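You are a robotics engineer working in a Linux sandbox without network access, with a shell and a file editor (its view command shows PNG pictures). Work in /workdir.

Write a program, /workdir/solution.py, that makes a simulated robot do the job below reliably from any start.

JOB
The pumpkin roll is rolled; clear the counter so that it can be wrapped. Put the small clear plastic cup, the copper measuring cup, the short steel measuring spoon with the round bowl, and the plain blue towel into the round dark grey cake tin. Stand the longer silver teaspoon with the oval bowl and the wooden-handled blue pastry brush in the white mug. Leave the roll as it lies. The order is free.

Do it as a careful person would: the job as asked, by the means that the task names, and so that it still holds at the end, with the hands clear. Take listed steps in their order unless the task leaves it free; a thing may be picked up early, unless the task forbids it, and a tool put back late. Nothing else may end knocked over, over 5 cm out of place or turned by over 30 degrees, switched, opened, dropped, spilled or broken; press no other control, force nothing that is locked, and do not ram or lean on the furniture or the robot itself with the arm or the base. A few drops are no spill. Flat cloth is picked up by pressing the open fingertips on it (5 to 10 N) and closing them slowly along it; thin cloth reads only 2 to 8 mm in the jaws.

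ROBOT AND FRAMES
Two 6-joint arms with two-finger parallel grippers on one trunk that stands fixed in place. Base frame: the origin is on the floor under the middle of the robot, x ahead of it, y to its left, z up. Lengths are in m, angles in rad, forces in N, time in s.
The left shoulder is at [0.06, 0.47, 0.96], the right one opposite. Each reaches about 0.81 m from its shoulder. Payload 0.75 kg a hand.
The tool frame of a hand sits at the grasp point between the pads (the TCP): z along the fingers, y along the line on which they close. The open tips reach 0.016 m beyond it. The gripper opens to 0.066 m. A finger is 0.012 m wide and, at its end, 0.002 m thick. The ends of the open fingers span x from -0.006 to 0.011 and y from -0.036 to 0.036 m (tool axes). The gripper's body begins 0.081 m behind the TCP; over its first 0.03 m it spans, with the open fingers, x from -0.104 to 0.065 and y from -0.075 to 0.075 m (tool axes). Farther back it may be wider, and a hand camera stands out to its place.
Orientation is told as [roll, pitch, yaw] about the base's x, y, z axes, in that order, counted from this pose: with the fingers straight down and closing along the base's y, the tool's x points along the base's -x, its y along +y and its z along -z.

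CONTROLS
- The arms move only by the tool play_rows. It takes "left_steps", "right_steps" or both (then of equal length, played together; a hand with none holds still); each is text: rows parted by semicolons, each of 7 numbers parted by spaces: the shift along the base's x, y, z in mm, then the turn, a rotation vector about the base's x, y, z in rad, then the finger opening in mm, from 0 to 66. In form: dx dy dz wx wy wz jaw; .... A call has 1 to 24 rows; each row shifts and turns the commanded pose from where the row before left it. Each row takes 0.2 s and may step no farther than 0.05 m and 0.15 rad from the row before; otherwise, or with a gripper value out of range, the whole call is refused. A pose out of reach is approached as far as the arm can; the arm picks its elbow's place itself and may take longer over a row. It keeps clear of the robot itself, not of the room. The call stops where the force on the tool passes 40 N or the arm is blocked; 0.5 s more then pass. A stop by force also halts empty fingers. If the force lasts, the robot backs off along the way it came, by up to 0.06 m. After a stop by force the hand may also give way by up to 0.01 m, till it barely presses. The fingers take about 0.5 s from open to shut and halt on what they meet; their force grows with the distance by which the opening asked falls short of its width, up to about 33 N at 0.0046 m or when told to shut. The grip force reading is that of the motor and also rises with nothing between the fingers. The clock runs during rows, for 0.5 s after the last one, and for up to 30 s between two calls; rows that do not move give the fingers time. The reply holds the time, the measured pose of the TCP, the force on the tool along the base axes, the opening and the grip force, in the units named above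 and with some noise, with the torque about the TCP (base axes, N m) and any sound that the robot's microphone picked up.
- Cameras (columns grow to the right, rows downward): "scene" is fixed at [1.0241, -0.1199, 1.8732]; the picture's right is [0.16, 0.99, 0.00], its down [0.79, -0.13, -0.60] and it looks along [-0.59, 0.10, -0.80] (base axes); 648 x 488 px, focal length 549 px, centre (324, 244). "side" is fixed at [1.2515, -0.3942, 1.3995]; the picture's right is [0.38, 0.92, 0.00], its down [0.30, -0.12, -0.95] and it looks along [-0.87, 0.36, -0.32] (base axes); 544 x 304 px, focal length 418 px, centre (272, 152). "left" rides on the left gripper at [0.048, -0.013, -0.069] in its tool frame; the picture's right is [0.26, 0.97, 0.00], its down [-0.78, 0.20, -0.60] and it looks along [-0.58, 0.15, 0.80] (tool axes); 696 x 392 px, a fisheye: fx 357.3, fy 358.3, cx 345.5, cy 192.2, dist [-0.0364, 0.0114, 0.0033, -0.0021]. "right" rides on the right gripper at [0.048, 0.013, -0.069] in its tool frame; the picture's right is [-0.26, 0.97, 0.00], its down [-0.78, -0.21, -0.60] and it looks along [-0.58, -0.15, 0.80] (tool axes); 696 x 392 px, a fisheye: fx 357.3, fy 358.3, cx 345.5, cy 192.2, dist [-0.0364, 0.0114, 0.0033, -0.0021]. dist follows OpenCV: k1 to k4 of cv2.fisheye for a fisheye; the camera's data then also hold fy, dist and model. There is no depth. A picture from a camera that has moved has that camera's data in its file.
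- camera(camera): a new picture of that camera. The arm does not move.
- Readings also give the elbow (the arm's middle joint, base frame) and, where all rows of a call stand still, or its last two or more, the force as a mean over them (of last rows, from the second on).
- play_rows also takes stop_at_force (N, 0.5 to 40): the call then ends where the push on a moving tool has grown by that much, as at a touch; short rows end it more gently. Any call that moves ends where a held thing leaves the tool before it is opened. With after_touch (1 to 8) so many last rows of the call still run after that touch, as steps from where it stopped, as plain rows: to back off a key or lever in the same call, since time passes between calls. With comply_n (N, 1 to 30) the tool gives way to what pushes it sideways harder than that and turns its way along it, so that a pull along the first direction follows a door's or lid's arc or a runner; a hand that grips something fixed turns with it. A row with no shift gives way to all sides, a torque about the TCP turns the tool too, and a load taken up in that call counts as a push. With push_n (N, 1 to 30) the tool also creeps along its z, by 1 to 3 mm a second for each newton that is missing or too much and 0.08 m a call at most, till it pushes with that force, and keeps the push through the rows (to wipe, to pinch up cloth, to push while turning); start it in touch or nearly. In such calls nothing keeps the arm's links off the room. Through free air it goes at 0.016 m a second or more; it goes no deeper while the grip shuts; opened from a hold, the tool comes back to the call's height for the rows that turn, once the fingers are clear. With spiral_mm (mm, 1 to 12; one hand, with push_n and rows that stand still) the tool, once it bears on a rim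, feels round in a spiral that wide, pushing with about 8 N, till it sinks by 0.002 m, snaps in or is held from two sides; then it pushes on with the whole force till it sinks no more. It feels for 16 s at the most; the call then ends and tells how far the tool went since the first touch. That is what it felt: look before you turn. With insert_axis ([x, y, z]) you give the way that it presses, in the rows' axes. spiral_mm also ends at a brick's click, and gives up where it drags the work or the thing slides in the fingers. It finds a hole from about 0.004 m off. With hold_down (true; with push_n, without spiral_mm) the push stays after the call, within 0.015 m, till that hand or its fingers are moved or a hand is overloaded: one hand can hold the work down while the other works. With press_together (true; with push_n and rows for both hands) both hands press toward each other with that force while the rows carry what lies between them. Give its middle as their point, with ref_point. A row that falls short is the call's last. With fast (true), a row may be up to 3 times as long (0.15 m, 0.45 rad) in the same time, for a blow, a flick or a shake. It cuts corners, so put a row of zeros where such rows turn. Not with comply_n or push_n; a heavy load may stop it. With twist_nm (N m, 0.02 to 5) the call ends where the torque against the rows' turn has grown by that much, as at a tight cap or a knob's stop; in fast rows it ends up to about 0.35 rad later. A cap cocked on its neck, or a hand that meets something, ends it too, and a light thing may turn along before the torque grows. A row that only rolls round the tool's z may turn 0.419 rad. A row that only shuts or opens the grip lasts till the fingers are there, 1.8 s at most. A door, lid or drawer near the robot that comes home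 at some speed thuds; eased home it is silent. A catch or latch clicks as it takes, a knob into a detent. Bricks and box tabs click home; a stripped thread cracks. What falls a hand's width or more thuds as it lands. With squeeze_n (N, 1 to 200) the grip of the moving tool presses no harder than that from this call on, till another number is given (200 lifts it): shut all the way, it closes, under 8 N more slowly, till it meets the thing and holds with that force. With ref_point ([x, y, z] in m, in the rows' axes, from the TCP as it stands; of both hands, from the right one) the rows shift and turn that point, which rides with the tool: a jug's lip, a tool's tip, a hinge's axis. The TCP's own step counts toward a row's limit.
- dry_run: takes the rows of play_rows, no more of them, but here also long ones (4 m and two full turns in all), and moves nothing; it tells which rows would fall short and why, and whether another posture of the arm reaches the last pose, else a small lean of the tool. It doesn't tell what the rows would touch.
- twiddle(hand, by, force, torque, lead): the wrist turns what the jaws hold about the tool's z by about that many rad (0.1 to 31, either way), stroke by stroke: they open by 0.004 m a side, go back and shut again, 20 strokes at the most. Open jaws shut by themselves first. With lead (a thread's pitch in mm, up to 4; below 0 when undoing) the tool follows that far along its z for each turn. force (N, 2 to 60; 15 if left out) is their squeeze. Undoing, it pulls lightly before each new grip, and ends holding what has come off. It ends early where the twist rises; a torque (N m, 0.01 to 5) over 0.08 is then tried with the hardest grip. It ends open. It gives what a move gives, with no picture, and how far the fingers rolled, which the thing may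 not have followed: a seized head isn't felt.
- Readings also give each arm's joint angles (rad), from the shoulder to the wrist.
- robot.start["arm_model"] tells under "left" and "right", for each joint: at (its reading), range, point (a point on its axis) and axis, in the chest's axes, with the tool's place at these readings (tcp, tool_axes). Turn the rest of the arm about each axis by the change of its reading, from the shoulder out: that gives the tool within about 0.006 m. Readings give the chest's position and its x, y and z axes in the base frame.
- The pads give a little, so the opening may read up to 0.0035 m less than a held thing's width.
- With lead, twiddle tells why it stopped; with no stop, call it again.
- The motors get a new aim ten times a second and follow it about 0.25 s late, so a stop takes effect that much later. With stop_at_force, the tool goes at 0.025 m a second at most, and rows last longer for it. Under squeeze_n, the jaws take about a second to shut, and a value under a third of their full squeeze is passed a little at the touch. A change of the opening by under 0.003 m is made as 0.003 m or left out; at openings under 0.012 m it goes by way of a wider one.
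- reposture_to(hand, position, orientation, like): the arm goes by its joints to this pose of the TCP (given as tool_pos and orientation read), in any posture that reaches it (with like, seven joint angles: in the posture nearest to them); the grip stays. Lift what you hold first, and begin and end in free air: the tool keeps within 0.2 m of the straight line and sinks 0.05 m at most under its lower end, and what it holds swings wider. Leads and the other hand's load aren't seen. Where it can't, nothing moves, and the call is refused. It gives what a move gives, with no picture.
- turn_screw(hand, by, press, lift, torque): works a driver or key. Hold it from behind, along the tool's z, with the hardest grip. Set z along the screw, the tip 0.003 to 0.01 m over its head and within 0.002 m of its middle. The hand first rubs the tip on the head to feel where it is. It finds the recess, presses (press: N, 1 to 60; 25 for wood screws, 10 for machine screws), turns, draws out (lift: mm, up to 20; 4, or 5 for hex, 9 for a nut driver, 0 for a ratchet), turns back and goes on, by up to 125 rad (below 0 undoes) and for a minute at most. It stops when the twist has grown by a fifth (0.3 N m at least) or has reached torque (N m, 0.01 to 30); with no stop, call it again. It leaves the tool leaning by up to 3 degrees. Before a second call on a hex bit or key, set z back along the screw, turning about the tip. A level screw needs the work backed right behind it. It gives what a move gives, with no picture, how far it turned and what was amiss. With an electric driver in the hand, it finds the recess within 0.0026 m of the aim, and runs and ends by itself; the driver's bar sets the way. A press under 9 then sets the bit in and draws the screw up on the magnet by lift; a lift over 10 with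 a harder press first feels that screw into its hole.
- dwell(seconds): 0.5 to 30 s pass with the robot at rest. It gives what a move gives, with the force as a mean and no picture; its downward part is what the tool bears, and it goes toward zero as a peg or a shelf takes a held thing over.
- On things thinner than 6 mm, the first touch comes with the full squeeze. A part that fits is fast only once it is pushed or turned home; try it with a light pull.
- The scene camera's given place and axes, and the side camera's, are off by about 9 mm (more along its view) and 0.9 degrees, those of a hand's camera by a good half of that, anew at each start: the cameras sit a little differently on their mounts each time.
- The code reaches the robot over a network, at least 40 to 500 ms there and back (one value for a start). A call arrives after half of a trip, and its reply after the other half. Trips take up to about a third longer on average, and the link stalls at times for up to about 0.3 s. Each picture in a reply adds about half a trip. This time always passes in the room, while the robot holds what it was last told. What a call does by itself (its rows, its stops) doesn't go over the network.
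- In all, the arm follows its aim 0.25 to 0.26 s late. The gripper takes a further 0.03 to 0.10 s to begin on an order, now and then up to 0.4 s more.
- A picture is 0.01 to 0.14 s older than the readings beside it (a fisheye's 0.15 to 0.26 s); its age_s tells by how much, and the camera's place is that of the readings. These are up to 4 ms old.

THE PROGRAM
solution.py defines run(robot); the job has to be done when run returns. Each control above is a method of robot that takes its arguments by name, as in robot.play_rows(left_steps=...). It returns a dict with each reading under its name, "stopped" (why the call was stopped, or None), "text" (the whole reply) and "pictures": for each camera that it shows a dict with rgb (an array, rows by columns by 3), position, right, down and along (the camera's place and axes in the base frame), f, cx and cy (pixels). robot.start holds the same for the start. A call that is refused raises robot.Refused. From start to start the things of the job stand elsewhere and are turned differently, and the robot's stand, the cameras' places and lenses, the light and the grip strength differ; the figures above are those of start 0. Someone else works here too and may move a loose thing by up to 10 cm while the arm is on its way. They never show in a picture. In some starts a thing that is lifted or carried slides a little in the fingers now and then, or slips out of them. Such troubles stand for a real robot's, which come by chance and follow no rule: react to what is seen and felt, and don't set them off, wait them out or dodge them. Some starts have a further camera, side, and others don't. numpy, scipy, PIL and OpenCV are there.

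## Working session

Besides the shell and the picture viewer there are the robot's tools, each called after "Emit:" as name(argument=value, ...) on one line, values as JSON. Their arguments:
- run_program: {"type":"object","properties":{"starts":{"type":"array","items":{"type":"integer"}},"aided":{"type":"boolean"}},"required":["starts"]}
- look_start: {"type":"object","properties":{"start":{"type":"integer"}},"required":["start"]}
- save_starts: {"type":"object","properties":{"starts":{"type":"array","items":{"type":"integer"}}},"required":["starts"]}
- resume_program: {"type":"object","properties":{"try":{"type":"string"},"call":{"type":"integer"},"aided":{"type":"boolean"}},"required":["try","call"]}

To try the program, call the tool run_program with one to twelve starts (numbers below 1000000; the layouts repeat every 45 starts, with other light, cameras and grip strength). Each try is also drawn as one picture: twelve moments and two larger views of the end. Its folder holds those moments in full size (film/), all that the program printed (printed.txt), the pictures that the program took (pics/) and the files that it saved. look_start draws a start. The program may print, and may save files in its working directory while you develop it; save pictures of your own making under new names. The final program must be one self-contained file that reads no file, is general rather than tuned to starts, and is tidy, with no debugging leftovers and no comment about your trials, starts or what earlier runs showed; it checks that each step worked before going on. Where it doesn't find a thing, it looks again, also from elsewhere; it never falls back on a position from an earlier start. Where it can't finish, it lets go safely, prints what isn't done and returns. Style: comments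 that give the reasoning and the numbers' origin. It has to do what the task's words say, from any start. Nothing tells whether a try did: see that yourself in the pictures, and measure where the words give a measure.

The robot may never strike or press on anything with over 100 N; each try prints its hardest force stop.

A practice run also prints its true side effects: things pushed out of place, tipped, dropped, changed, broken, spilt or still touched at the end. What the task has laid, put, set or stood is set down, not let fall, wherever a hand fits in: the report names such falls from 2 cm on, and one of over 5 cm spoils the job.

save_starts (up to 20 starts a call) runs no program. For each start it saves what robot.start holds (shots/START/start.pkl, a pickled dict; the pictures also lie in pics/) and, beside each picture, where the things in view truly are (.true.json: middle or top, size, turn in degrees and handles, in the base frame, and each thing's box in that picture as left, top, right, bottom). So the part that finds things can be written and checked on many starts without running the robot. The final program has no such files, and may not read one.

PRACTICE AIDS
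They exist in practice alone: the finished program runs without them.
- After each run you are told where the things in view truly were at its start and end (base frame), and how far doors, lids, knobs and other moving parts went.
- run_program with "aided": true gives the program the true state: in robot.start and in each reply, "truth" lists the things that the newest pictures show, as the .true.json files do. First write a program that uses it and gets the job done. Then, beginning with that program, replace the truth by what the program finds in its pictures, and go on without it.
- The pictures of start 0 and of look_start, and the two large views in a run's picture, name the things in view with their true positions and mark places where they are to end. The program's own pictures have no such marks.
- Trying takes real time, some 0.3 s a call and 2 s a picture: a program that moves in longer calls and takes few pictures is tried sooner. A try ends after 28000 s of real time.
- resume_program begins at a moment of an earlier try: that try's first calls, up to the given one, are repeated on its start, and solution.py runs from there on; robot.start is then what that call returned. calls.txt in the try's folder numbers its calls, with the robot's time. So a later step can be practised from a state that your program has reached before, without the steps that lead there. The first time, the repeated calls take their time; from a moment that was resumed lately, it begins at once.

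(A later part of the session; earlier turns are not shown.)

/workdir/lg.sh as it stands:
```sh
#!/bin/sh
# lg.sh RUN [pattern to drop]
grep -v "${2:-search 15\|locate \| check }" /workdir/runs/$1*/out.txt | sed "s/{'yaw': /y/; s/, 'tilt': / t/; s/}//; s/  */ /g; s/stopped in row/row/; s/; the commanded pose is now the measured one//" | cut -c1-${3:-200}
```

```bash
cd /workdir && ./lg.sh 047_start148 'search \| check \|locate \|reach miss' 170 | tail -90
```

```text
[ 68 156s] drop tilt 31 roll 6 cost 1.3 open 65 [556.5 232.1 944.5] lean 40 end 1
[ 69 160s] STOPPED row 7 (left hand): the held thing left the tool time: 159.5 left_tool_pos: [0.5619, 0.194, 1.0718] left_orientation: [0.165, -0.625, -0.708] left_force
[ 69 160s] PRINT the left arm stopped: row 7 (left hand): the held thing left the tool
[ 69 160s] let go at opening 0.0
[ 70 161s] === stow clear cup
[ 80 177s] direct 16.1 ('left', 'tilt 20 roll -15 cost 14.3 open 64', 'x 0.000', 'drop', 'tilt 18 roll -14 cost 1.7 open 56') 1s
[ 82 185s] relay 9.5 ('right', 'tilt 46 roll 9 cost 5.7 open 66', 'clear cup [416. 106.7 929.7] yaw 77 rest 7') 8s
[ 90 206s] shut opening 49.6 grip 5.5
[ 93 211s] lifted opening 49.3
[ 97 218s] let go at opening 49.3
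[ 99 222s] === stow clear cup
[108 240s] direct 2.5 ('left', 'tilt 7 roll -2 cost 0.3 open 64', 'x 0.000', 'drop', 'tilt 7 roll -2 cost 2.2 open 56') 1s
[117 260s] shut opening 40.8 grip 6.1
[120 265s] lifted opening 40.3
[120 265s] drop tilt 7 roll -2 cost 2.3 open 56 [527.2 215.9 937.5] lean 64 end 1
[126 275s] let go at opening 40.3
[133 286s] === stow copper cup
[140 296s] direct 5.4 ('left', 'tilt 45 roll 0 cost 2.5 open 66', 'x 0.000', 'drop', 'tilt 32 roll 0 cost 2.8 open 66') 1s
[149 314s] shut opening 54.6 grip 6.7
[152 320s] lifted opening 54.2
[152 320s] drop tilt 32 roll 0 cost 2.6 open 66 [536.2 298.7 939.6] lean 81 end 1
[158 333s] let go at opening 54.2
[165 342s] === stow measuring spoon
[172 352s] direct 5.3 ('left', 'tilt 18 roll 0 cost 1.8 open 55', 'x 0.000', 'drop', 'tilt 9 roll 0 cost 3.5 open 48') 2s
[180 366s] shut opening 33.0 grip 32.7
[183 371s] lifted opening 33.0
[183 371s] drop tilt 14 roll 0 cost 3.1 open 48 [457.8 235. 935.8] lean 86 end 1
[184 376s] STOPPED row 14 (left hand): the held thing left the tool time: 375.9 left_tool_pos: [0.4571, 0.2202, 1.0613] left_orientation: [-0.059, 0.185, 0.515] left_forc
[184 376s] PRINT the left arm stopped: row 14 (left hand): the held thing left the tool
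[184 376s] let go at opening 0.0
[185 378s] === stow measuring spoon
[195 393s] direct inf None 2s
[197 402s] relay inf None 1s
[197 402s] PRINT the measuring spoon is hard to get at, and has to wait
[197 402s] === stow teaspoon
[204 414s] direct inf None 1s
[206 422s] relay 4.3 ('left', 'tilt 37 roll 0 cost 0.7 open 27', 'teaspoon [402.6 126. 914.5] yaw -100 rest 0') 13s
[214 448s] shut opening 7.1 grip 32.8
[217 453s] lifted opening 7.1
[222 464s] let go at opening 7.1
[224 468s] === stow teaspoon
[231 478s] direct 2.8 ('right', 'tilt 29 roll 0 cost 0.7 open 27', 'x 0.080', 'drop', 'tilt 56 roll 1 cost 2.1 open 31') 2s
[241 502s] shut opening 6.6 grip 33.5
[244 507s] lifted opening 6.6
[244 507s] drop tilt 56 roll 1 cost 2.0 open 31 [ 656.5 -150.9 1029.3] lean 4 end 1
[250 522s] drop tilt 56 roll 1 cost 2.0 open 31 [ 656.5 -150.9 1029.3] lean 4 end 1
[254 526s] in hand teaspoon [ 660. -146.1 1048. ] sc 0.32 seen 0.91 shift [ 0. 0. -0.] turn [-0. 0. -0.] TRUE@254 [ 658. -151. 1098.] y-174.0 t87 0s
[258 534s] let go at opening 6.5
[264 542s] standing teaspoon [ 670.5 -138. 939.5] sc 0.21 seen 0.60 [ 679.1 -137.1 981.2] TRUE@264 [ 672. -146. 984.] y-164.0 t75 1s
[264 542s] === stow measuring spoon
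[273 561s] direct inf None 1s
[275 566s] relay inf None 1s
[275 566s] rake inf None 1s
[275 566s] PRINT no way to take the measuring spoon to the cake tin
[275 566s] let go at opening 27.0
[276 575s] === stow pastry brush
[283 586s] direct inf None 1s
[285 592s] relay 4.3 ('left', 'tilt 41 roll 0 cost 1.3 open 44', 'pastry brush [451.2 52.7 915.5] yaw -76 rest 0') 14s
[293 619s] shut opening 23.0 grip 33.2
[296 624s] lifted opening 23.0
[301 635s] let go at opening 21.9
[303 639s] === stow pastry brush
[310 650s] direct 2.6 ('right', 'tilt 32 roll 0 cost 0.8 open 38', 'x 0.130', 'drop', 'tilt 66 roll 2 cost 1.8 open 41') 1s
[319 668s] shut opening 16.0 grip 33.1
[322 673s] lifted opening 16.0
[322 673s] drop tilt 65 roll 1 cost 1.8 open 41 [ 611.5 -158.2 1073.4] lean 8 end 1
[329 689s] drop tilt 64 roll -3 cost 1.8 open 41 [ 613.4 -165. 1074. ] lean 7 end 1
[333 694s] in hand pastry brush [ 633.8 -158.3 1053.7] sc 0.51 seen 1.04 shift [ 0.5 0. -8. ] turn [ 0. -1.7 0. ] TRUE@333 [ 626. -166. 1126.] y46.0 t94 0s
[333 694s] drop tilt 65 roll -3 cost 1.9 open 41 [ 618.2 -163.9 1069.6] lean 7 end 1
[337 698s] in hand pastry brush [ 642.1 -154.5 1049.2] sc 0.49 seen 1.01 shift [0. 0. 0.] turn [-0. 0. -0.] TRUE@337 [ 632. -163. 1120.] y38.0 t95 0s
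[341 706s] let go at opening 15.8
[347 713s] standing pastry brush [ 638.7 -153.6 943. ] sc 0.44 seen 0.73 [ 622.6 -152. 997. ] TRUE@347 [ 614. -156. 1017.] y-1.0 t107 2s
[347 713s] === audit
[359 741s] === stow measuring spoon
[367 765s] direct inf None 1s
[369 774s] relay inf None 1s
[369 774s] PRINT no way to take the measuring spoon to the cake tin
[369 774s] let go at opening 44.0
[370 777s] === audit
[385 801s] === stow measuring spoon
[393 819s] === audit
[409 850s] === towel
[414 861s] towel (array([518.9, 464.5, 910. ]), 321.32) [0.519, 0.46, 0.912]
[414 861s] take the towel left tilt 0 roll 0 cost 0.1 open 66 [518.8 464.5 936. ]
[419 870s] towel lies True
[425 888s] lower the towel into the tin left tilt 13 roll 7 cost 0.7 open 35 [504.2 248.4 965.3]
[432 900s] let go at opening 4.9
[439 910s] towel (array([500. , 272.7, 985. ]), 109.8) [0.511, 0.241, 0.941]
[440 914s] PRINT The counter is cleared.
[440 914s] done cpu 172
```

```bash
cd /workdir && cat src/k_job.py
```

```text
# ---------------------------------------------------------------- the job

class Job(Kitchen):
    """The steps of the job. Each checks its own outcome and raises Trouble if it did not work."""

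    def confirm(self, views):
        """Before a hand comes down: someone may have moved a thing while it was on its way."""
        if not self.check(views):
            raise Trouble('no longer in its place: ' + ', '.join(kind.name for kind in self.lost))

    def reach(self, arm, way):
        """From the hover to the end of the way; gives how far from there the tool stops. Halts take
        out the joints' lag, and show a snag before the soft arm presses on it with over 20 N."""
        for halt in np.arange(0.015, np.linalg.norm(way.back) - 0.02, 0.03)[::-1]:
            if arm.slide(way.tcp + halt * unit(way.back), way.axes, 0.015) @ unit(way.back) > 0.012:
                return arm.pose(arm.q)[0] - way.tcp
        return arm.slide(way.tcp, way.axes, 0.006, learn=False)

    def take(self, arm, grip, thing):
        kind = thing.kind
        self.park(but=arm)
        arm.set_jaw(grip.opening, squeeze_n=200)
        self.move(arm, grip.q[-1])
        self.confirm([self.picture(arm), self.scene()])
        way = copy.copy(grip)
        way.tcp = grip.tcp + self.things[kind].world((grip.point - thing.position) @ thing.axes) - grip.point
        # Fingers that have shut on nothing may have passed over a flat handle: they go a little deeper.
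        way.tcp -= 0.002 * min(self.missed[kind], 2) * (grip.width < 0.03) * UP
        try:
            miss = self.reach(arm, way)
            # The counter may be felt higher than it was seen, so each further try is less particular.
            if np.linalg.norm(miss) > 0.008 + 0.002 * self.balked[kind]:
                self.balked[kind] += 1
                raise Trouble('the fingers did not get to the %s' % kind.name)
            arm.set_jaw(0, squeeze_n=kind.squeeze)
            # The pads give by up to 3.5 mm, and a tapered thing is taken a little lower or higher.
            if not max(grip.width - 0.014, 0.003) < arm.opening < grip.width + 0.008:
                self.missed[kind] += 1
                raise Trouble('the fingers missed the %s' % kind.name)
            # Just off the counter the grip is made firm. A good one gives by up to 2.3 mm.
            first = arm.opening
            arm.slide(way.tcp + 0.014 * unit(way.back), way.axes, 0.008)
            arm.play([(*STILL, 0)] * 4, squeeze_n=max(kind.squeeze, 16))
            if arm.opening < first - 0.0025:
                raise Trouble('the %s slides in the fingers' % kind.name)
        except Trouble:
            arm.set_jaw(grip.opening)
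            arm.slide(way.tcp + way.back, way.axes)
            raise
        # The fingers centre the thing between them, but it keeps its place along the pads.
        miss -= way.axes[:, 1] * (miss @ way.axes[:, 1])
        arm.held = self.things.pop(kind).seen_from(way.tcp + miss, way.axes)
        arm.slide(way.tcp + way.back, way.axes)
        if not arm.holds():
            raise Trouble('the %s has slipped out' % kind.name)

    def open_hand(self, arm, opening=OPEN):
        """What was in the fingers has yet to be looked for, below where they are."""
        if arm.held and arm.held.kind is not TOWEL:
            thing = arm.held.carried(*arm.pose(arm.q))
            self.things[thing.kind] = Thing.lying(thing.kind, thing.middle, np.arctan2(*thing.axes[1::-1, 0]))
            self.lost.add(thing.kind)
            self.fallen[thing.kind] = 0 if arm.holds() else 3
        arm.held = None
        arm.set_jaw(opening, squeeze_n=200)

    def set_down(self, arm, way):
        """From the hover: lower the load and let go of it."""
        short, kind = self.reach(arm, way)[2], arm.held.kind
        if not arm.holds():
            raise Trouble('the %s has slipped out' % kind.name)
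        # It has come down on something. The next try avoids that spot, and is less particular.
        if short > 0.012 + 0.008 * len(self.snags):
            cloud = arm.held.carried(*arm.pose(arm.q)).cloud
            self.snags.append(Field(cloud[np.argsort(cloud[:, 2])[:4]], 0.002, 0.002))
            arm.slide(way.tcp + way.back, way.axes)
            raise Trouble('something is in the way of the %s' % kind.name)
        self.snags = []
        self.open_hand(arm, way.opening)

    def lay_down(self, arm, grip, thing, targets):
        """Lay the held thing, which lay as `thing`, on the first of the targets that can be reached."""
        room = self.room()
        for target in targets:
            ways = appraise(arm, onto_counter(grip.alone(), thing, target), room, arm.held.cloud).best(1)
            if len(ways):
                way = ways[0]
                self.move(arm, way.q[-1])
                self.confirm([self.scene()])
                self.set_down(arm, way)
                self.things[thing.kind] = target
                self.lost.discard(thing.kind)
                arm.slide(way.tcp + way.back, way.axes)
                return
        raise NoWay('no place to lay the %s down' % thing.kind.name)

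    def plan_drop(self, arm, grip, like):
        home = self.home(arm.held.kind)
        drop = drops(arm, arm.held, grip, home, self.room(arm), like=like)
        if drop is None:
            raise NoWay('no way into the %s with this grip' % home.kind.name)
        return drop

    def put_in_tin(self, arm, grip, drop):
        kind = arm.held.kind
        drop = self.plan_drop(arm, grip, drop)
        self.move(arm, drop.q[-1])
        self.confirm([self.scene()])
        self.set_down(arm, drop)
        arm.slide(drop.tcp + drop.back, drop.axes, 0.015)
        arm.set_jaw(OPEN)
        self.settle(kind, self.search_tin(kind, self.look(self.things[kind].cloud[:20], 1)))

    def put_in_mug(self, arm, grip, drop):
        """The other hand's camera stands by, and pictures from before show what is new in its view:
        first how the utensil sits in the fingers, then whether it stands in the mug."""
        held = arm.held
        watcher = next(other for other in self.arms if other is not arm)

        def watch(loads=False):
            return ([] if watcher.parked else [self.picture(watcher, loads)]) + [self.scene(loads)]

        def news():
            return [changes(a, b, self.things[MUG]) for a, b in zip(before, watch())]

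        drop = self.plan_drop(arm, grip, drop)
        # Meanwhile it waits a little back, and high enough to be clear of the teaspoon's handle.
        waits = arm.solve(drop.tcp + drop.back - WITHDRAW * drop.axes[:, 2] + np.linspace(0, 0.07 * UP, 8), drop.axes)
        gaps = np.minimum(self.room(arm).whole_gap(arm, waits), 0.025)
        self.move(arm, waits[np.argmax(gaps - (slack(waits) < 0))])
        spots = np.vstack([held.carried(*arm.pose(drop.q[i])).cloud[:12] for i in (1, -1)])
        room = self.room(watcher, postures=drop.q[::2])
        for distance in 0.22, 0.32:
            with suppress(NoWay):
                self.move(watcher, best_view(watcher, spots[spots[:, 2] > MUG_RIM], [], room, distance))
                break
        before = watch(loads=True)
        self.confirm(before)
        try:
            for _ in range(4):
                drop = self.plan_drop(arm, grip, drop)
                self.move(arm, drop.q[-1])
                seen = fit_held(held, *arm.pose(arm.q), news()).seen_from(*arm.pose(arm.q))
                if np.linalg.norm(seen.cloud - held.cloud, axis=1).max() < 0.006:   # twice the fit's error
                    break
                arm.held = held = seen
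            self.set_down(arm, drop)
        except Trouble as trouble:
            if arm.holds():
                raise
            print(trouble)      # from here it may well have slipped into the mug
            self.open_hand(arm, drop.opening)
        tcp, axes = arm.pose(arm.q)
        arm.slide(tcp - WITHDRAW * axes[:, 2], axes, 0.008)
        arm.set_jaw(OPEN)
        seen = fit_standing(held.carried(drop.tcp, drop.axes), self.things[MUG], news())
        self.settle(held.kind, seen or self.search_mug(held.kind))      # edge on, a handle hardly shows from afar

    def deliver(self, arm, action):
        """Do something with the load; after trouble, go back, look what has changed and retry."""
        raised = arm.q - (0, 0.1, 0, 0, 0, 0)
        for tries_left in 2, 1, 0:
            try:
                self.park()
                return action()
            except Trouble as trouble:
                if not (tries_left and arm.holds()):
                    raise
                print(trouble)
            self.park()
            self.move(arm, raised, urgent=True)
            self.catch_up()

    def put_back(self, arm, grip, thing):
        """Lay the held thing where it lay, or as near to that as there is room."""
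        places = free_places(thing, self.worktop(thing), self.room())
        places = places[np.argsort(places.cost + 10 * apart(places.spot, thing.middle)
                                   + np.abs(wrap(places.yaw - thing.yaw)))[:200]]
        targets = [Thing.lying(thing.kind, *pose, thing.rest) for pose in zip(places.spot, places.yaw)]
        self.deliver(arm, partial(self.lay_down, arm, grip, thing, [thing] + targets))

    def rake(self, arm, grip, way, thing):
        """Draw a thing nearer with the brush, and put that back."""
        kind, brush = thing.kind, self.things[BRUSH]
        self.take(arm, grip, brush)
        try:
            self.move(arm, way.q[-1])
            self.confirm([self.scene()])
            if np.linalg.norm(self.reach(arm, way)) > 0.012:
                raise Trouble('the brush did not get behind the %s' % kind.name)
            self.things[kind] = thing.shifted(way.stroke - 0.008 * unit(way.stroke))
            self.lost.add(kind)
            arm.slide(way.tcp + way.stroke, way.axes, 0.008, learn=False)
            # It lets go of the thing before it rises, so as not to tip it.
            clear = way.tcp + way.stroke - 0.015 * unit(way.stroke)
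            arm.slide(clear, way.axes)
            arm.slide(clear + way.back, way.axes)
        finally:
            if arm.holds():
                self.put_back(arm, grip, brush)

    def stow(self, kind, choosy=False):
        """Take a thing to its home, or to a place from which the way there is easier."""
        self.locate(kind)
        self.catch_up()
        if kind in self.stowed:     # it has slipped into the mug
            return
        home = self.home(kind)
        thing, room = self.things[kind], self.room(without=[kind])
        if home.kind is TIN and self.in_tin(kind):
            # What has fallen in is still to be set down, and in a place that leaves room for the rest.
            self.fallen[kind] -= 1
            if self.fallen[kind] < 0:
                return self.settle(kind, thing)
        cost, arm, grip, drop = direct_plan(self.arms, thing, home, room)
        action = partial(self.put_in_tin if home.kind is TIN else self.put_in_mug, arm, grip, drop)
        for taker in within_reach(self.arms, home):
            if cost > AWKWARD:
                self.park()
                detour, *relay = relay_plan(self.arms, taker, thing, home, room, self.worktop(thing))
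                if detour + 2 < cost:       # one grip more is a risk of its own
                    cost, (arm, grip, target) = detour + 2, relay
                    action = partial(self.lay_down, arm, grip, thing, [target])
        if cost > 2 * AWKWARD and choosy:
            raise NoWay('the %s is hard to get at, and has to wait' % kind.name)
        if cost > 2 * AWKWARD and BRUSH in set(self.things) - self.stowed - {kind}:
            wanted, beside = shifts(self.arms, thing, home, room, self.slab), self.room(without=[kind, BRUSH])
            detour, *raking = rake_plan(self.arms, thing, wanted, self.things[BRUSH], beside)
            if detour + 5 < cost:
                return self.rake(*raking, thing)
        if arm is None:
            raise NoWay('no way to take the %s to the %s' % (kind.name, home.kind.name))
        self.take(arm, grip, thing)
        try:
            self.deliver(arm, action)
        except Trouble:
            if arm.holds():
                self.put_back(arm, grip, thing)
                if kind is BRUSH and TEASPOON in self.stowed:       # that may not stand as was thought
                    self.settle(TEASPOON, self.search_mug(TEASPOON))
            raise

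    def easiest(self, arms, options, what):
        """The arm that does one of these the most easily, and its way."""
        ways = [(arm, appraise(arm, options, self.room()).best(1)) for arm in arms]
        ways = [(arm, way[0]) for arm, way in ways if len(way)]
        if not ways:
            raise NoWay('no way to ' + what)
        return min(ways, key=lambda pair: pair[1].cost)

    def stow_towel(self):
        self.locate_towel()
        self.catch_up()
        on_tin = self.towel[0, 2] > TOP     # the fingers then feel their way down from the rim
        arm, pinch = self.easiest(self.arms, pinches(self.towel), 'take the towel')
        self.park(but=arm)
        arm.set_jaw(OPEN, squeeze_n=200)
        self.move(arm, pinch.q[-1])
        views = [self.picture(arm), self.scene()]
        self.confirm(views)
        if not (on_tin or towel_lies(self.towel, views, self.others())):
            raise Trouble('no longer in its place: towel')
        arm.slide(pinch.tcp, pinch.axes)
        # As the task tells: press with 5 to 10 N, and close slowly along the cloth.
        arm.play([(*STILL, OPEN)] * (24 if on_tin else 8), push_n=7)
        arm.play([(*STILL, jaw) for jaw in np.r_[OPEN, np.linspace(OPEN, 0, 17), 0, 0, 0, 0]], push_n=7)
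        arm.jaw, arm.aim = 0, None
        arm.held = Thing(TOWEL, np.zeros(3), LEVEL)
        arm.slide(pinch.tcp + pinch.back, pinch.axes, 0.015)
        if not arm.holds():
            raise Trouble('the fingers did not get hold of the towel')
        arm.follow([arm.q - (0, 0.12, 0, 0, 0, 0)], 0.02)
        self.deliver(arm, partial(self.put_towel, arm))

    def put_towel(self, arm):
        tin = self.home(TOWEL)
        _, drop = self.easiest([arm], towel_drops(tin), 'lower the towel into the tin')
        self.move(arm, drop.q[-1])
        self.confirm([self.scene()])
        self.set_down(arm, drop)
        arm.slide(drop.tcp + drop.back, drop.axes, 0.02)
        arm.set_jaw(OPEN)
        views = self.look(tin.middle + circle(0.04, TIN_INSIDE), 1, 0.24)
        self.towel = find_towel(views, self.others(*set(self.things) - {BRUSH}), TIN_RIM)
        # Seen at the rim's height, no more than 5 square centimetres may lie beyond the rim.
        if self.towel is None or (apart(self.towel, tin.middle) > TIN_INSIDE + 0.015).sum() > 125:
            raise Trouble('the towel is not all in the tin')
        self.stowed.add(TOWEL)

    def audit(self):
        """Look over the counter once more for whatever counts as stowed."""
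        self.park()
        scene = self.scene()
        self.check([scene])
        self.catch_up()
        for kind in self.stowed - {TOWEL}:
            for suspect in self.candidates(kind, [scene], self.others() + self.sway())[:1]:
                if suspect.score > 0.22:
                    found = self.candidates(kind, self.look(suspect.cloud[:20]), self.others(), suspect.middle)
                    if found and sure(found[0]):
                        print('the %s lies on the counter' % kind.name)
                        self.stowed.discard(kind)
                        self.note(found[0])

    def free_hands(self):
        """After trouble. A load is first lowered for as long as there is room below it."""
        for arm in self.arms:
            if arm.holds():
                if arm.held.kind is TOWEL:      # it folds up as it comes down
                    arm.held = None
                tcp, axes = arm.pose(arm.q)
                q = arm.solve(tcp - np.arange(0, 0.4, 0.004)[:, None] * UP, axes)
                free = (self.room(arm).whole_gap(arm, q) > 0.004) & (slack(q) > -0.05)
                with suppress(Trouble):
                    arm.follow(q[:max(free.argmin(), 1)], 0.012, learn=False)
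            if arm.held or arm.jaw < OPEN:
                self.open_hand(arm)

    def attempt(self, step, *kinds):
        """Try a step, and leave the hands free whatever comes of it; tells whether trying it
        again at once makes sense."""
        try:
            step(*kinds)
        except Exception as trouble:        # a refused call or a failed fit must not end the job
            print(trouble)
            with suppress(Trouble, self.robot.Refused):
                self.free_hands()
            return not isinstance(trouble, NoWay)
        return True

    def persist(self, kind, step):
        for _ in range(8):
            if kind in self.stowed or not self.attempt(step):
                break

    def work(self):
        """The cups go first, which makes room for the rest, and the tall brush after the teaspoon.
        What is hard to get at may be easier when the others are gone, and the brush may be needed
        for it. The towel comes last, since it hides what is in the tin."""
        self.survey()
        for kind in list(HOME)[:-1]:
            self.persist(kind, partial(self.stow, kind, True))
        for _ in range(3):
            for kind in HOME:
                self.persist(kind, partial(self.stow, kind))
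            self.attempt(self.audit)
            if self.stowed >= set(HOME):
                break
        for _ in range(2):
            self.persist(TOWEL, self.stow_towel)


def run(robot):
    job = Job(robot)
    job.attempt(job.work)
    job.attempt(job.park)
    left = [kind.name for kind in (*HOME, TOWEL) if kind not in job.stowed]
    print('Not put away: ' + ', '.join(left) if left else 'The counter is cleared.')
```

```bash
cd /workdir && ./lg.sh 047_start148 'reach miss' 200 | sed -n '/184 376s/,/197 402s/p' | cut -c1-220 | head -50; ls runs/047_start148 | head
```

```text
[184 376s] STOPPED row 14 (left hand): the held thing left the tool time: 375.9 left_tool_pos: [0.4571, 0.2202, 1.0613] left_orientation: [-0.059, 0.185, 0.515] left_force: [-11.3, 5.3, -7.3] left_ft_
[184 376s] PRINT the left arm stopped: row 14 (left hand): the held thing left the tool
[184 376s] let go at opening 0.0
[185 378s] === stow measuring spoon
[185 378s] locate measuring spoon
[188 382s] search 1 measuring spoon [ 568. -337. 917.] yaw 267 rest 1 sc 0.22 seen 0.41 ['0.18', '0.18'] TRUE@188 [452. 204. 921.] y-42.0 t0 1s
[195 393s] search 3 measuring spoon [374.8 329.5 917. ] yaw 267 rest 1 sc 0.37 seen 0.37 ['0.35', '0.26'] TRUE@195 [452. 204. 921.] y-42.0 t0 1s
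[195 393s] search 3 measuring spoon [433.5 222.5 921. ] yaw 319 rest 0 sc 0.44 seen 2.11 ['0.23', '0.09'] TRUE@195 [452. 204. 921.] y-42.0 t0 1s
[195 393s] check 3 cake :0.36/0.83/2 mug:0.44/0.47/3 pastr:0.41/0.39/5 teasp:0.47/0.57/3 measu:0.00/0.00/8
[195 393s] direct inf None 2s
[197 402s] relay inf None 1s
calls.txt
data.pkl
film
film.png
out.txt
pics
printed.txt
solution.py
```

```bash
cd /workdir && ./lg.sh 047_start201 'search \| check \|locate \|reach miss' 150 | cut -c1-190 | head -130
```

```text
[ 50 113s] calibrate True 15 7s
[ 50 113s] towel (array([620.2, 412.7, 910. ]), 319.24) [0.619, 0.41, 0.912]
[ 50 113s] === stow clear cup
[ 68 183s] direct inf None 0s
[ 70 191s] relay inf None 0s
[ 70 191s] PRINT the clear cup is hard to get at, and has to wait
[ 70 191s] === stow copper cup
[ 77 205s] direct inf None 0s
[ 79 212s] relay inf None 0s
[ 79 212s] PRINT the copper cup is hard to get at, and has to wait
[ 79 212s] === stow measuring spoon
[ 86 225s] direct inf None 0s
[ 88 233s] relay 5.6 ('right', 'tilt 49 roll 0 cost 2.0 open 55', 'measuring spoon [531.2 1.1 917. ] yaw 114 rest 0') 3s
[ 96 253s] shut opening 34.7 grip 32.0
[ 99 259s] lifted opening 34.7
[103 267s] let go at opening 34.7
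[105 272s] === stow measuring spoon
[113 287s] direct 2.8 ('left', 'tilt 41 roll 0 cost 0.9 open 55', 'x 0.000', 'drop', 'tilt 39 roll 0 cost 1.9 open 48') 1s
[123 317s] shut opening 33.9 grip 32.0
[126 323s] lifted opening 33.9
[126 323s] drop tilt 41 roll 0 cost 1.7 open 48 [654.7 173.6 934.9] lean 89 end 1
[132 336s] let go at opening 33.6
[140 350s] === stow teaspoon
[147 363s] direct 4.6 ('right', 'tilt 35 roll 0 cost 0.8 open 27', 'x 0.090', 'drop', 'tilt 63 roll -2 cost 3.8 open 31') 1s
[156 387s] shut opening 7.3 grip 32.0
[159 393s] lifted opening 7.3
[159 393s] drop tilt 62 roll -1 cost 3.7 open 31 [ 700.4 -216.8 1036.3] lean 7 end 1
[162 401s] drop tilt 62 roll -1 cost 3.7 open 31 [ 700.4 -216.8 1036.3] lean 7 end 1
[164 404s] in hand teaspoon [ 718.9 -206.3 1045.3] sc 0.32 seen 0.41 shift [-0. -0. -0.] turn [0. 0. 0.] TRUE@164 [ 710. -211. 1091.] y22.0 t98 0s
[168 413s] let go at opening 7.3
[172 420s] standing teaspoon [ 716.3 -203. 939.3] sc 0.24 seen 0.41 [ 710.7 -211.9 980.5] TRUE@172 [ 707. -217. 985.] y41.0 t104 0s
[172 420s] === stow clear cup
[180 438s] direct inf None 0s
[182 446s] relay inf None 0s
[182 446s] rake 17.8 ('right', 'tilt 24 roll 0 cost 0.6 open 44', 'x 0.045', 'tilt 75 roll 62 cost 16.5 open 24', array([601. , 40.7, 983.3]), array([
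[190 473s] shut opening 23.1 grip 32.1
[193 479s] lifted opening 23.1
[201 500s] put back pastry brush F [ 3.4 1.5 -9.1]
[206 512s] let go at opening 23.1
[208 516s] === stow clear cup
[217 535s] direct inf None 0s
[219 543s] relay inf None 0s
[219 543s] rake 7.6 ('right', 'tilt 25 roll 0 cost 0.6 open 44', 'x 0.045', 'tilt 72 roll -20 cost 6.9 open 24', array([ 677.7, -99.1, 1039.5]), array
[227 570s] shut opening 22.7 grip 31.9
[230 576s] lifted opening 22.7
[238 599s] put back pastry brush F [ 2.6 0.5 -8.7]
[244 612s] let go at opening 22.7
[246 616s] === stow clear cup
[255 636s] direct 9.2 ('left', 'tilt 50 roll 1 cost 2.9 open 66', 'x -0.000', 'drop', 'tilt 28 roll 0 cost 6.3 open 60') 1s
[264 662s] shut opening 46.2 grip 5.1
[267 668s] lifted opening 45.8
[267 668s] drop tilt 29 roll 0 cost 5.6 open 60 [594.5 171. 943. ] lean 74 end 1
[269 672s] PRINT no longer in its place: pastry brush
[281 708s] drop tilt 30 roll 0 cost 5.7 open 60 [593. 172.6 942.9] lean 74 end 1
[287 721s] let go at opening 45.5
[294 731s] === stow copper cup
[302 748s] direct inf None 0s
[304 755s] relay inf None 0s
[304 755s] rake 11.4 ('right', 'tilt 41 roll 0 cost 1.4 open 44', 'x 0.045', 'tilt 81 roll -47 cost 9.2 open 24', array([691.7, -77.5, 997.9]), array(
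[312 784s] shut opening 22.7 grip 31.7
[315 790s] lifted opening 22.7
[322 810s] put back pastry brush F [ 1.3 1.1 -8. ]
[327 822s] let go at opening 22.7
[329 826s] === stow copper cup
[338 844s] direct 19.4 ('left', 'tilt 54 roll 8 cost 5.1 open 66', 'x 0.000', 'drop', 'tilt 35 roll 6 cost 14.2 open 66') 2s
[340 852s] relay 17.2 ('right', 'tilt 46 roll -2 cost 3.0 open 66', 'copper cup [513.3 -0.9 925. ] yaw 52 rest 0') 11s
[348 881s] shut opening 54.6 grip 6.1
[351 887s] lifted opening 54.2
[355 895s] let go at opening 54.2
[357 899s] === stow copper cup
[364 912s] direct 16.4 ('left', 'tilt 43 roll 8 cost 2.4 open 66', 'x -0.000', 'drop', 'tilt 38 roll 7 cost 14.0 open 66') 3s
[366 924s] relay 18.0 ('right', 'tilt 39 roll 0 cost 1.6 open 66', 'copper cup [513.9 -0.2 925. ] yaw 32 rest 0') 10s
[374 950s] shut opening 54.2 grip 6.5
[375 953s] STOPPED row 4 (left hand): the held thing left the tool time: 952.8 left_tool_pos: [0.507, -0.0037, 0.945] left_orientation: [0.148, -0.747
[378 957s] PRINT the left arm stopped: row 4 (left hand): the held thing left the tool
[378 957s] === stow copper cup
[385 971s] direct 16.3 ('left', 'tilt 44 roll 4 cost 2.6 open 66', 'x -0.000', 'drop', 'tilt 37 roll 3 cost 13.7 open 66') 3s
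[388 986s] relay 15.8 ('right', 'tilt 34 roll 0 cost 1.7 open 66', 'copper cup [507.7 4.3 925. ] yaw 102 rest 0') 8s
[396 1011s] shut opening 54.9 grip 3.7
[400 1018s] PRINT the copper cup slides in the fingers
[400 1018s] === stow copper cup
[407 1031s] direct 12.6 ('left', 'tilt 45 roll -6 cost 2.3 open 66', 'x -0.000', 'drop', 'tilt 37 roll -5 cost 10.2 open 66') 3s
[409 1042s] relay 18.0 ('right', 'tilt 36 roll 1 cost 1.7 open 66', 'copper cup [523.5 2.5 925. ] yaw 61 rest 0') 11s
[417 1071s] shut opening 53.9 grip 4.0
[420 1077s] lifted opening 53.2
[420 1077s] drop tilt 39 roll -5 cost 10.5 open 66 [648.1 177.2 939.5] lean 87 end 1
[426 1091s] let go at opening 53.2
[434 1106s] === stow pastry brush
[441 1120s] direct inf None 1s
[444 1131s] relay 51.2 ('right', 'tilt 47 roll 0 cost 1.4 open 38', 'pastry brush [ 522.9 -127.4 915.5] yaw 113 rest 0') 18s
[452 1165s] shut opening 15.7 grip 32.3
[455 1172s] lifted opening 15.7
[460 1185s] let go at opening 15.4
[462 1189s] === stow pastry brush
[471 1213s] direct inf None 1s
[473 1222s] relay 15.2 ('left', 'tilt 33 roll 0 cost 1.0 open 38', 'pastry brush [634.9 -35.8 915.5] yaw 169 rest 0') 14s
[481 1252s] shut opening 16.4 grip 32.0
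[484 1258s] lifted opening 16.4
[490 1279s] let go at opening 16.4
[492 1283s] === stow pastry brush
[499 1293s] direct 12.5 ('right', 'tilt 28 roll -7 cost 6.8 open 38', 'x 0.130', 'drop', 'tilt 73 roll 5 cost 5.7 open 41') 2s
[502 1306s] relay 9.3 ('right', 'tilt 43 roll 0 cost 1.6 open 38', 'pastry brush [656.7 -5.3 915.5] yaw -124 rest 0') 8s
[511 1332s] PRINT the fingers did not get to the pastry brush
[511 1332s] let go at opening 38.1
[512 1333s] let go at opening 37.4
[513 1335s] === stow pastry brush
[520 1348s] direct 12.9 ('right', 'tilt 34 roll 9 cost 7.2 open 38', 'x 0.110', 'drop', 'tilt 66 roll 3 cost 5.8 open 41') 3s
[522 1357s] relay 10.4 ('right', 'tilt 43 roll 0 cost 2.1 open 38', 'pastry brush [626.2 8.3 915.5] yaw -113 rest 0') 9s
[531 1385s] PRINT the fingers did not get to the pastry brush
[531 1385s] let go at opening 37.4
[532 1386s] === stow pastry brush
[539 1400s] direct 12.1 ('right', 'tilt 41 roll 0 cost 2.7 open 38', 'x 0.130', 'drop', 'tilt 65 roll -4 cost 9.3 open 41') 2s
[541 1409s] relay 9.3 ('right', 'tilt 45 roll 0 cost 1.8 open 38', 'pastry brush [657.5 -46.2 915.5] yaw -171 rest 0') 8s
[549 1433s] shut opening 16.1 grip 31.7
[552 1439s] lifted opening 16.1
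[556 1447s] let go at opening 16.1
[558 1452s] === stow pastry brush
[566 1468s] direct 7.5 ('right', 'tilt 33 roll 0 cost 0.7 open 38', 'x 0.130', 'drop', 'tilt 68 roll -6 cost 6.8 open 41') 2s
[574 1486s] shut opening 16.1 grip 32.0
[577 1492s] lifted opening 16.1
[577 1492s] drop tilt 69 roll -2 cost 6.5 open 41 [ 702. -210. 1073.7] lean 13 end 1
[580 1501s] drop tilt 69 roll -2 cost 6.5 open 41 [ 702. -210. 1073.7] lean 13 end 1
[582 1504s] in hand pastry brush [ 736.7 -188.8 1049.4] sc 0.33 seen 0.46 shift [ 0. -0. -0.] turn [-0. 0. -0.] TRUE@582 [ 722. -197. 1120.] y21.0 t10
[586 1514s] let go at opening 16.1
[590 1522s] standing pastry brush [ 738.1 -199.9 941. ] sc 0.38 seen 0.34 [ 714.6 -213.3 990.4] TRUE@590 [ 712. -219. 1012.] y35.0 t116 1s
[590 1522s] === audit
[606 1561s] === towel
[612 1577s] towel (array([619.3, 413.4, 910. ]), 319.8) [0.619, 0.41, 0.912]
[612 1577s] take the towel left tilt 15 roll 0 cost 7.9 open 66 [607.6 413.1 936. ]
[612 1577s] PRINT too many pictures
```

```bash
cd /workdir && ./build.sh final && python lint.py | grep -v "unused local"; wc solution.py; cat src/a_head.py src/b_kin.py src/d_hand.py src/e_arm.py
```

```text
2315 solution.py
longest line 118
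  2315  15012 119391 solution.py
"""Clear the counter: two cups, the measuring spoon and the towel go into the cake tin,
the teaspoon and the pastry brush are stood in the mug.

Lengths are in m, angles in rad; a pose is a pair (position, rotation matrix).
"""
import copy
from collections import Counter
from contextlib import suppress
from functools import cached_property, partial

import cv2
import numpy as np
from scipy.ndimage import distance_transform_edt, map_coordinates
from scipy.spatial.transform import Rotation

TOP = 0.91                      # height of a standard counter; the calibration takes up the rest
UP = np.array([0.0, 0.0, 1.0])
DOWN = np.diag([-1.0, 1.0, -1.0])   # tool axes at roll = pitch = yaw = 0
RANDOM = np.random.default_rng(0)


class Trouble(Exception):
    """A step did not work; the caller looks again and retries."""


class NoWay(Trouble):
    """Nothing has moved, for no fitting move was found."""


# ---------------------------------------------------------------- geometry

def rot(vector):
    return Rotation.from_rotvec(vector).as_matrix()


def rotvec(matrix):
    return Rotation.from_matrix(matrix).as_rotvec()


def about(axis, angle):
    """Rotations about x, y or z (axis 0, 1, 2) for an array of angles."""
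    angle = np.asarray(angle, float)
    i, j = (axis + 1) % 3, (axis + 2) % 3
    m = np.zeros(angle.shape + (3, 3))
    m[..., axis, axis] = 1
    m[..., i, i] = m[..., j, j] = np.cos(angle)
    m[..., j, i] = np.sin(angle)
    m[..., i, j] = -m[..., j, i]
    return m


def apply(matrix, vector):
    return np.einsum('...ij,...j->...i', matrix, vector)


def inverse(matrix):
    return np.swapaxes(matrix, -1, -2)


def unit(vector):
    return vector / np.linalg.norm(vector, axis=-1, keepdims=True)


def apart(a, b):
    """Seen from above."""
    return np.linalg.norm((a - b)[..., :2], axis=-1)


def heading(angle):
    angle = np.asarray(angle, float)
    return np.stack([np.cos(angle), np.sin(angle), np.zeros(angle.shape)], -1)


def wrap(angle):
    return (angle + np.pi) % (2 * np.pi) - np.pi


def tool_axes(azimuth, tilt, roll=0.0):
    """Fingers leaning from straight down by `tilt` toward `azimuth`, rolled about themselves."""
    return about(2, azimuth) @ about(1, -np.asarray(tilt)) @ about(2, roll) @ DOWN


def combinations(*lists):
    return [a.ravel() for a in np.meshgrid(*lists, indexing='ij')]


# ---------------------------------------------------------------- kinematics

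# Links and joint ranges, as robot.start["arm_model"] tells them.
UPPER_ARM, FOREARM, HAND = 0.3059, 0.300, 0.1997
CRANK = 0.1963                  # the elbow lies this far off the upper arm's zero direction
SHOULDER = {'left': np.array([0.06, 0.47, 0.96]), 'right': np.array([0.06, -0.47, 0.96])}
MIRROR = {'left': np.array([-1.0, 1, 1, -1, 1, -1]), 'right': np.ones(6)}
# Inside the true ranges by 0.1 rad; the elbow and the wrist also stay 0.3 rad from straight,
# where the arm's own solver could switch to another posture.
LOW = np.array([-2.0, -1.7, CRANK + 0.3, -2.2, 0.3, -2.95])
HIGH = np.array([2.0, 1.12, 3.0, 2.2, 2.1, 2.95])


def forward(q):
    """Elbow, wrist and TCP from the shoulder, and the tool's axes, for arrays of joint angles."""
    waist = about(2, q[..., 0])
    forearm = waist @ about(1, q[..., 1] + q[..., 2])
    axes = forearm @ about(2, q[..., 3]) @ about(1, q[..., 4]) @ about(2, q[..., 5])
    elbow = UPPER_ARM * (waist @ about(1, q[..., 1] + CRANK))[..., 2]
    wrist = elbow + FOREARM * forearm[..., 2]
    return elbow, wrist, wrist + HAND * axes[..., 2], axes


def backward(tcp, axes):
    """Elbow-up joint angles for TCPs given from the shoulder; out of reach the elbow is straight."""
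    x, y, z = np.moveaxis(tcp - HAND * axes[..., 2], -1, 0)
    cosine = (x * x + y * y + z * z - UPPER_ARM ** 2 - FOREARM ** 2) / (2 * UPPER_ARM * FOREARM)
    bend = np.arccos(np.clip(cosine, -1, 1))
    waist = np.arctan2(y, x)
    lean = (np.arctan2(np.hypot(x, y), z)
            - np.arctan2(FOREARM * np.sin(bend), UPPER_ARM + FOREARM * np.cos(bend)))
    m = inverse(about(2, waist) @ about(1, lean + bend)) @ axes
    return np.stack([waist, lean - CRANK, bend + CRANK, np.arctan2(m[..., 1, 2], m[..., 0, 2]),
                     np.arccos(np.clip(m[..., 2, 2], -1, 1)),
                     np.arctan2(m[..., 2, 1], -m[..., 2, 0])], -1)


def slack(q):
    """How far the tightest joint is from its limit; negative where the pose is out of reach."""
    return np.minimum(q - LOW, HIGH - q).min(-1)


class Kinematics:
    """Where an arm truly is. `errors` holds what the calibration finds: six joint offsets,
    shift and turn of the arm's base, shift and turn of the camera on the hand."""

    # Expected sizes: the task names 2 to 6 degrees at the hand (mostly the light wrist joints)
    # and about 5 mm and half a degree for the camera's mount.
    SPREAD = np.array([.012, .008, .008, .035, .035, .035] + [.002] * 3 + [.007] * 3
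                      + [.004] * 3 + [.006] * 3)

    def __init__(self, side):
        self.side = side
        self.errors = np.zeros(18)

    def joints(self, reply):
        return np.array(reply[self.side + '_joint angles'])[[0, 1, 3, 4, 5, 6]] * MIRROR[self.side]

    def nominal(self, q):
        """The tool's pose as the robot itself reckons it."""
        _, _, tcp, axes = forward(q)
        return SHOULDER[self.side] + tcp, axes

    def chain(self, q, errors=None):
        """True elbow, wrist, TCP and tool axes at these joint readings."""
        e = self.errors if errors is None else errors
        base, turn = SHOULDER[self.side] + e[6:9], rot(e[9:12])
        *points, axes = forward(q + e[:6])
        return *(base + point @ turn.T for point in points), turn @ axes

    def pose(self, q):
        return self.chain(q)[2:]

    def solve(self, tcp, axes):
        """Joint readings at which the tool truly has this pose."""
        e = self.errors
        turn = rot(e[9:12])
        return backward((tcp - SHOULDER[self.side] - e[6:9]) @ turn, turn.T @ axes) - e[:6]


# ---------------------------------------------------------------- the hand's shape

OPEN = 0.066


def box(x, y, z, spacing):
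    """Points on the faces of a box."""
    axes = [np.linspace(a, b, int(np.ceil((b - a) / spacing)) + 1) for a, b in (x, y, z)]
    points = np.stack(combinations(*axes), -1)
    return points[((points == points.min(0)) | (points == points.max(0))).any(1)]


# Sections through a finger, measured in pictures of the hand: z, the two edges in x, and the
# inner and outer face in y from the pad.
FINGER = np.array([[.016, -.003, .008, 0, .002], [-.02, -.018, .018, .002, .017],
                   [-.043, -.027, .027, .004, .025], [-.072, -.021, .021, .007, .029]])


def finger_points(opening, heights=(.016, .01, .003, -.005, -.013, -.022, -.032, -.043, -.057)):
    """Points along the edges of both fingers, in tool axes, for one opening or an array of them."""
    z = np.array(heights)
    x0, x1, y0, y1 = (np.interp(-z, -FINGER[:, 0], column) for column in FINGER.T[1:])
    one = np.array([(x, y, z) for x in (x0, (x0 + x1) / 2, x1) for y in (y0, y1)])
    one = one.transpose(2, 0, 1).reshape(-1, 3) + np.multiply.outer(opening, [(0, 0.5, 0)])
    return np.concatenate([one, one * (1, -1, 1)], -2)


def palm_parts(side):
    """The finger rail, the camera, the housing opposite it, its bracket and the motor, in tool
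    axes. The points lie close enough that a thin rim cannot slip in between them."""
    y = -.014 if side == 'left' else .014
    camera = [(x, y + dy, z) for x, z in ((.04, -.08), (.055, -.072), (.063, -.081), (.052, -.092), (.03, -.095))
              for dy in (-.008, .008)]
    return [box((-.022, .022), (-.076, .076), (-.107, -.072), .015), np.array(camera),
            box((-.107, -.055), (-.024, .024), (-.14, -.1), .014),
            box((-.045, .024), (-.02, .02), (-.134, -.112), .014),
            box((-.03, .03), (-.03, .03), (-.2, -.14), .02)]

# ---------------------------------------------------------------- moving an arm

STILL = np.zeros(3), np.zeros(3)        # a row's shift and turn


class Arm(Kinematics):
    """Moves the tool to true poses, making up for the lag of the soft joints."""

    # Measured between command and reading: each joint trails by its friction band.
    BAND = np.array([.003, .016, .007, .003, .004, .004])

    def __init__(self, robot, side):
        super().__init__(side)
        self.robot = robot
        self.palm = np.vstack(palm_parts(side))
        self.jaw = OPEN                 # the opening that is asked for
        self.held = None                # the thing in the fingers, in tool axes
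        self.parked = False
        self.aim = None                 # the commanded pose, while it is known
        self.sense = np.zeros(6, int)   # the way each joint last turned
        self.trim = np.zeros((3, 6))    # by sense: what the lag model has lately missed
        self.read(robot.start)
        self.goal = self.q              # where the last move was meant to end
        self.lens = View(robot.start['pictures'][side], self)

    def read(self, reply):
        self.reply = reply
        self.q = self.joints(reply)
        self.opening = reply[self.side + '_opening']

    def lag(self, q, sense):
        """By how much the command has to lead; the arm's weight sags shoulder and elbow."""
        elbow, wrist, tcp, _ = forward(q)
        levers = np.array([elbow, wrist, tcp])[:, :2] @ heading(q[0])[:2]
        sag = 0, levers @ (.026, .03, .014), .006, 0, 0, 0
        return self.BAND * sense + self.trim[sense, range(6)] - sag

    def sync(self):
        """Rows are steps from the commanded pose, which a stop leaves unknown: set it anew."""
        self.sense[:] = 0
        tcp, axes = self.nominal(self.q + self.lag(self.q, self.sense))
        try:
            self.read(self.robot.reposture_to(
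                hand=self.side, position=tcp.tolist(), like=list(self.reply[self.side + '_joint angles']),
                orientation=Rotation.from_matrix(axes @ DOWN).as_euler('xyz').tolist()))
        except self.robot.Refused:      # the measured pose is the next best guess
            tcp, axes = self.nominal(self.q)
        self.aim, self.goal = (tcp, axes), self.q

    def play(self, rows, **options):
        """Play rows of (shift, turn, opening)."""
        text = ['%.3f %.3f %.3f %.5f %.5f %.5f %.1f' % (*shift * 1000, *turn, jaw * 1000)
                for shift, turn, jaw in rows]
        for part in np.array_split(text, -(-len(text) // 24)):
            self.read(self.robot.play_rows(**{self.side + '_steps': ';'.join(part)}, **options))
            if self.reply['stopped']:
                self.aim = None
                raise Trouble('the %s arm stopped: %s' % (self.side, self.reply['stopped']))

    def follow(self, path, step=0.035, learn=True):
        """Go through joint waypoints at about `step` a row, easing in and out. Without `learn`
        the move may end in touch."""
        if self.aim is None:
            self.sync()
        path = densify(np.vstack([self.q, path]))
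        tcp, axes = self.nominal(path)
        turns = np.c_[np.linalg.norm(rotvec(axes[1:] @ inverse(axes[:-1])), axis=1), np.diff(path, axis=0)]
        # 0.13 rad of the tool or of a joint count as 35 mm.
        effort = np.maximum(np.linalg.norm(np.diff(tcp, axis=0), axis=1), 0.27 * np.abs(turns).max(1))
        effort = np.r_[0, np.cumsum(effort + 1e-9)]
        speeds = np.r_[0.5, np.ones(int(effort[-1] / step)), 0.6, 0.2]
        rows, turned, run = [], path[0].copy(), np.zeros(6)
        for mark in np.cumsum(speeds) / speeds.sum() * effort[-1]:
            q = np.array([np.interp(mark, effort, joint) for joint in path.T])
            moving = np.abs(q - turned) > 0.0016        # one count of the encoders
            sense = np.where(moving, np.sign(q - turned), self.sense).astype(int)
            run = np.where(sense == self.sense, run, 0) + moving * np.abs(q - turned)
            turned[moving], self.sense = q[moving], sense
            aim = self.nominal(q + self.lag(q, sense))
            shift, turn = aim[0] - self.aim[0], rotvec(aim[1] @ self.aim[1].T)
            parts = int(max(np.linalg.norm(shift) / 0.049, np.linalg.norm(turn) / 0.148)) + 1
            rows += [(shift / parts, turn / parts, self.jaw)] * parts
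            self.aim = aim
        self.goal, self.parked = path[-1], False
        self.play(rows)
        if learn:
            # Joints that were well under way show their true lag.
            missed = np.clip(self.goal - self.q, -0.01, 0.01) * (run > 0.012)
            self.trim[self.sense, range(6)] += 0.6 * missed
            self.trim = np.clip(self.trim, -0.015, 0.015)

    def slide(self, tcp, axes=None, step=0.012, learn=True):
        """Go in a straight line; gives how far the tool ended from this place."""
        here, turned = self.pose(self.q)
        turn = np.zeros(3) if axes is None else rotvec(axes @ turned.T)
        count = int(max(np.linalg.norm(tcp - here) / 0.01, np.linalg.norm(turn) / 0.05)) + 1
        shares = np.arange(1, count + 1)[:, None] / count
        path = self.solve(here + shares * (tcp - here), rot(shares * turn) @ turned)
        self.follow(np.clip(path, LOW - 0.05, HIGH + 0.05), step, learn)
        return self.pose(self.q)[0] - tcp

    def set_jaw(self, opening, **options):
        self.jaw = opening
        self.play([(*STILL, opening)], **options)

    def holds(self):
        """Empty fingers shut to 0; the thinnest load, the teaspoon's handle on edge, reads 1.2 mm."""
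        return bool(self.held) and self.opening > 0.0006 and 'left the tool' not in str(self.reply['stopped'])

    def picture(self, screens=()):
        self.read(self.robot.dwell(seconds=0.8))        # the exposure takes a moment to adapt
        return View(self.robot.camera(camera=self.side)['pictures'][self.side], self, screens)

    def tip(self):
        """Points on the fingers and on what they hold, in tool axes."""
        return np.vstack([finger_points(self.opening)] + ([self.held.cloud[:60]] if self.held else []))

    def hulls(self):
        """Convex clusters of points that enclose the arm as it stands."""
        elbow, wrist, tcp, axes = self.chain(self.q)
        cube = box(*[(-.045, .045)] * 3, 0.09)
        hand = palm_parts(self.side) + np.split(finger_points(self.opening, (.016, -.043, -.072)), 2)
        return ([np.vstack([a + cube, b + cube]) for a, b in
                 ((SHOULDER[self.side], elbow), (elbow, wrist), (wrist, tcp - 0.14 * axes[:, 2]))]
                + [tcp + part @ axes.T for part in hand])

    def field(self, *postures):
        """Around the arm as it stands, and in these postures too."""
        elbow, wrist, tcp, axes = self.chain(np.array([self.q, *postures]))
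        joints = [SHOULDER[self.side] + 0 * tcp, elbow, wrist, tcp - 0.14 * axes[..., 2]]
        links = np.linspace(joints[:-1], joints[1:], 16).reshape(-1, 1, 3) + box(*[(-.03, .03)] * 3, 0.03)
        hand = carried(np.vstack([self.palm, self.tip()]), tcp, axes)
        return Field(np.vstack([*links, *hand]), 0.01, 0.015)


def densify(path, step=0.04):
    """Joint waypoints no more than `step` apart."""
    pieces = [np.linspace(a, b, int(np.abs(b - a).max() / step) + 2)[1:]
              for a, b in zip(path, path[1:])]
    return np.vstack([path[:1], *pieces])
```

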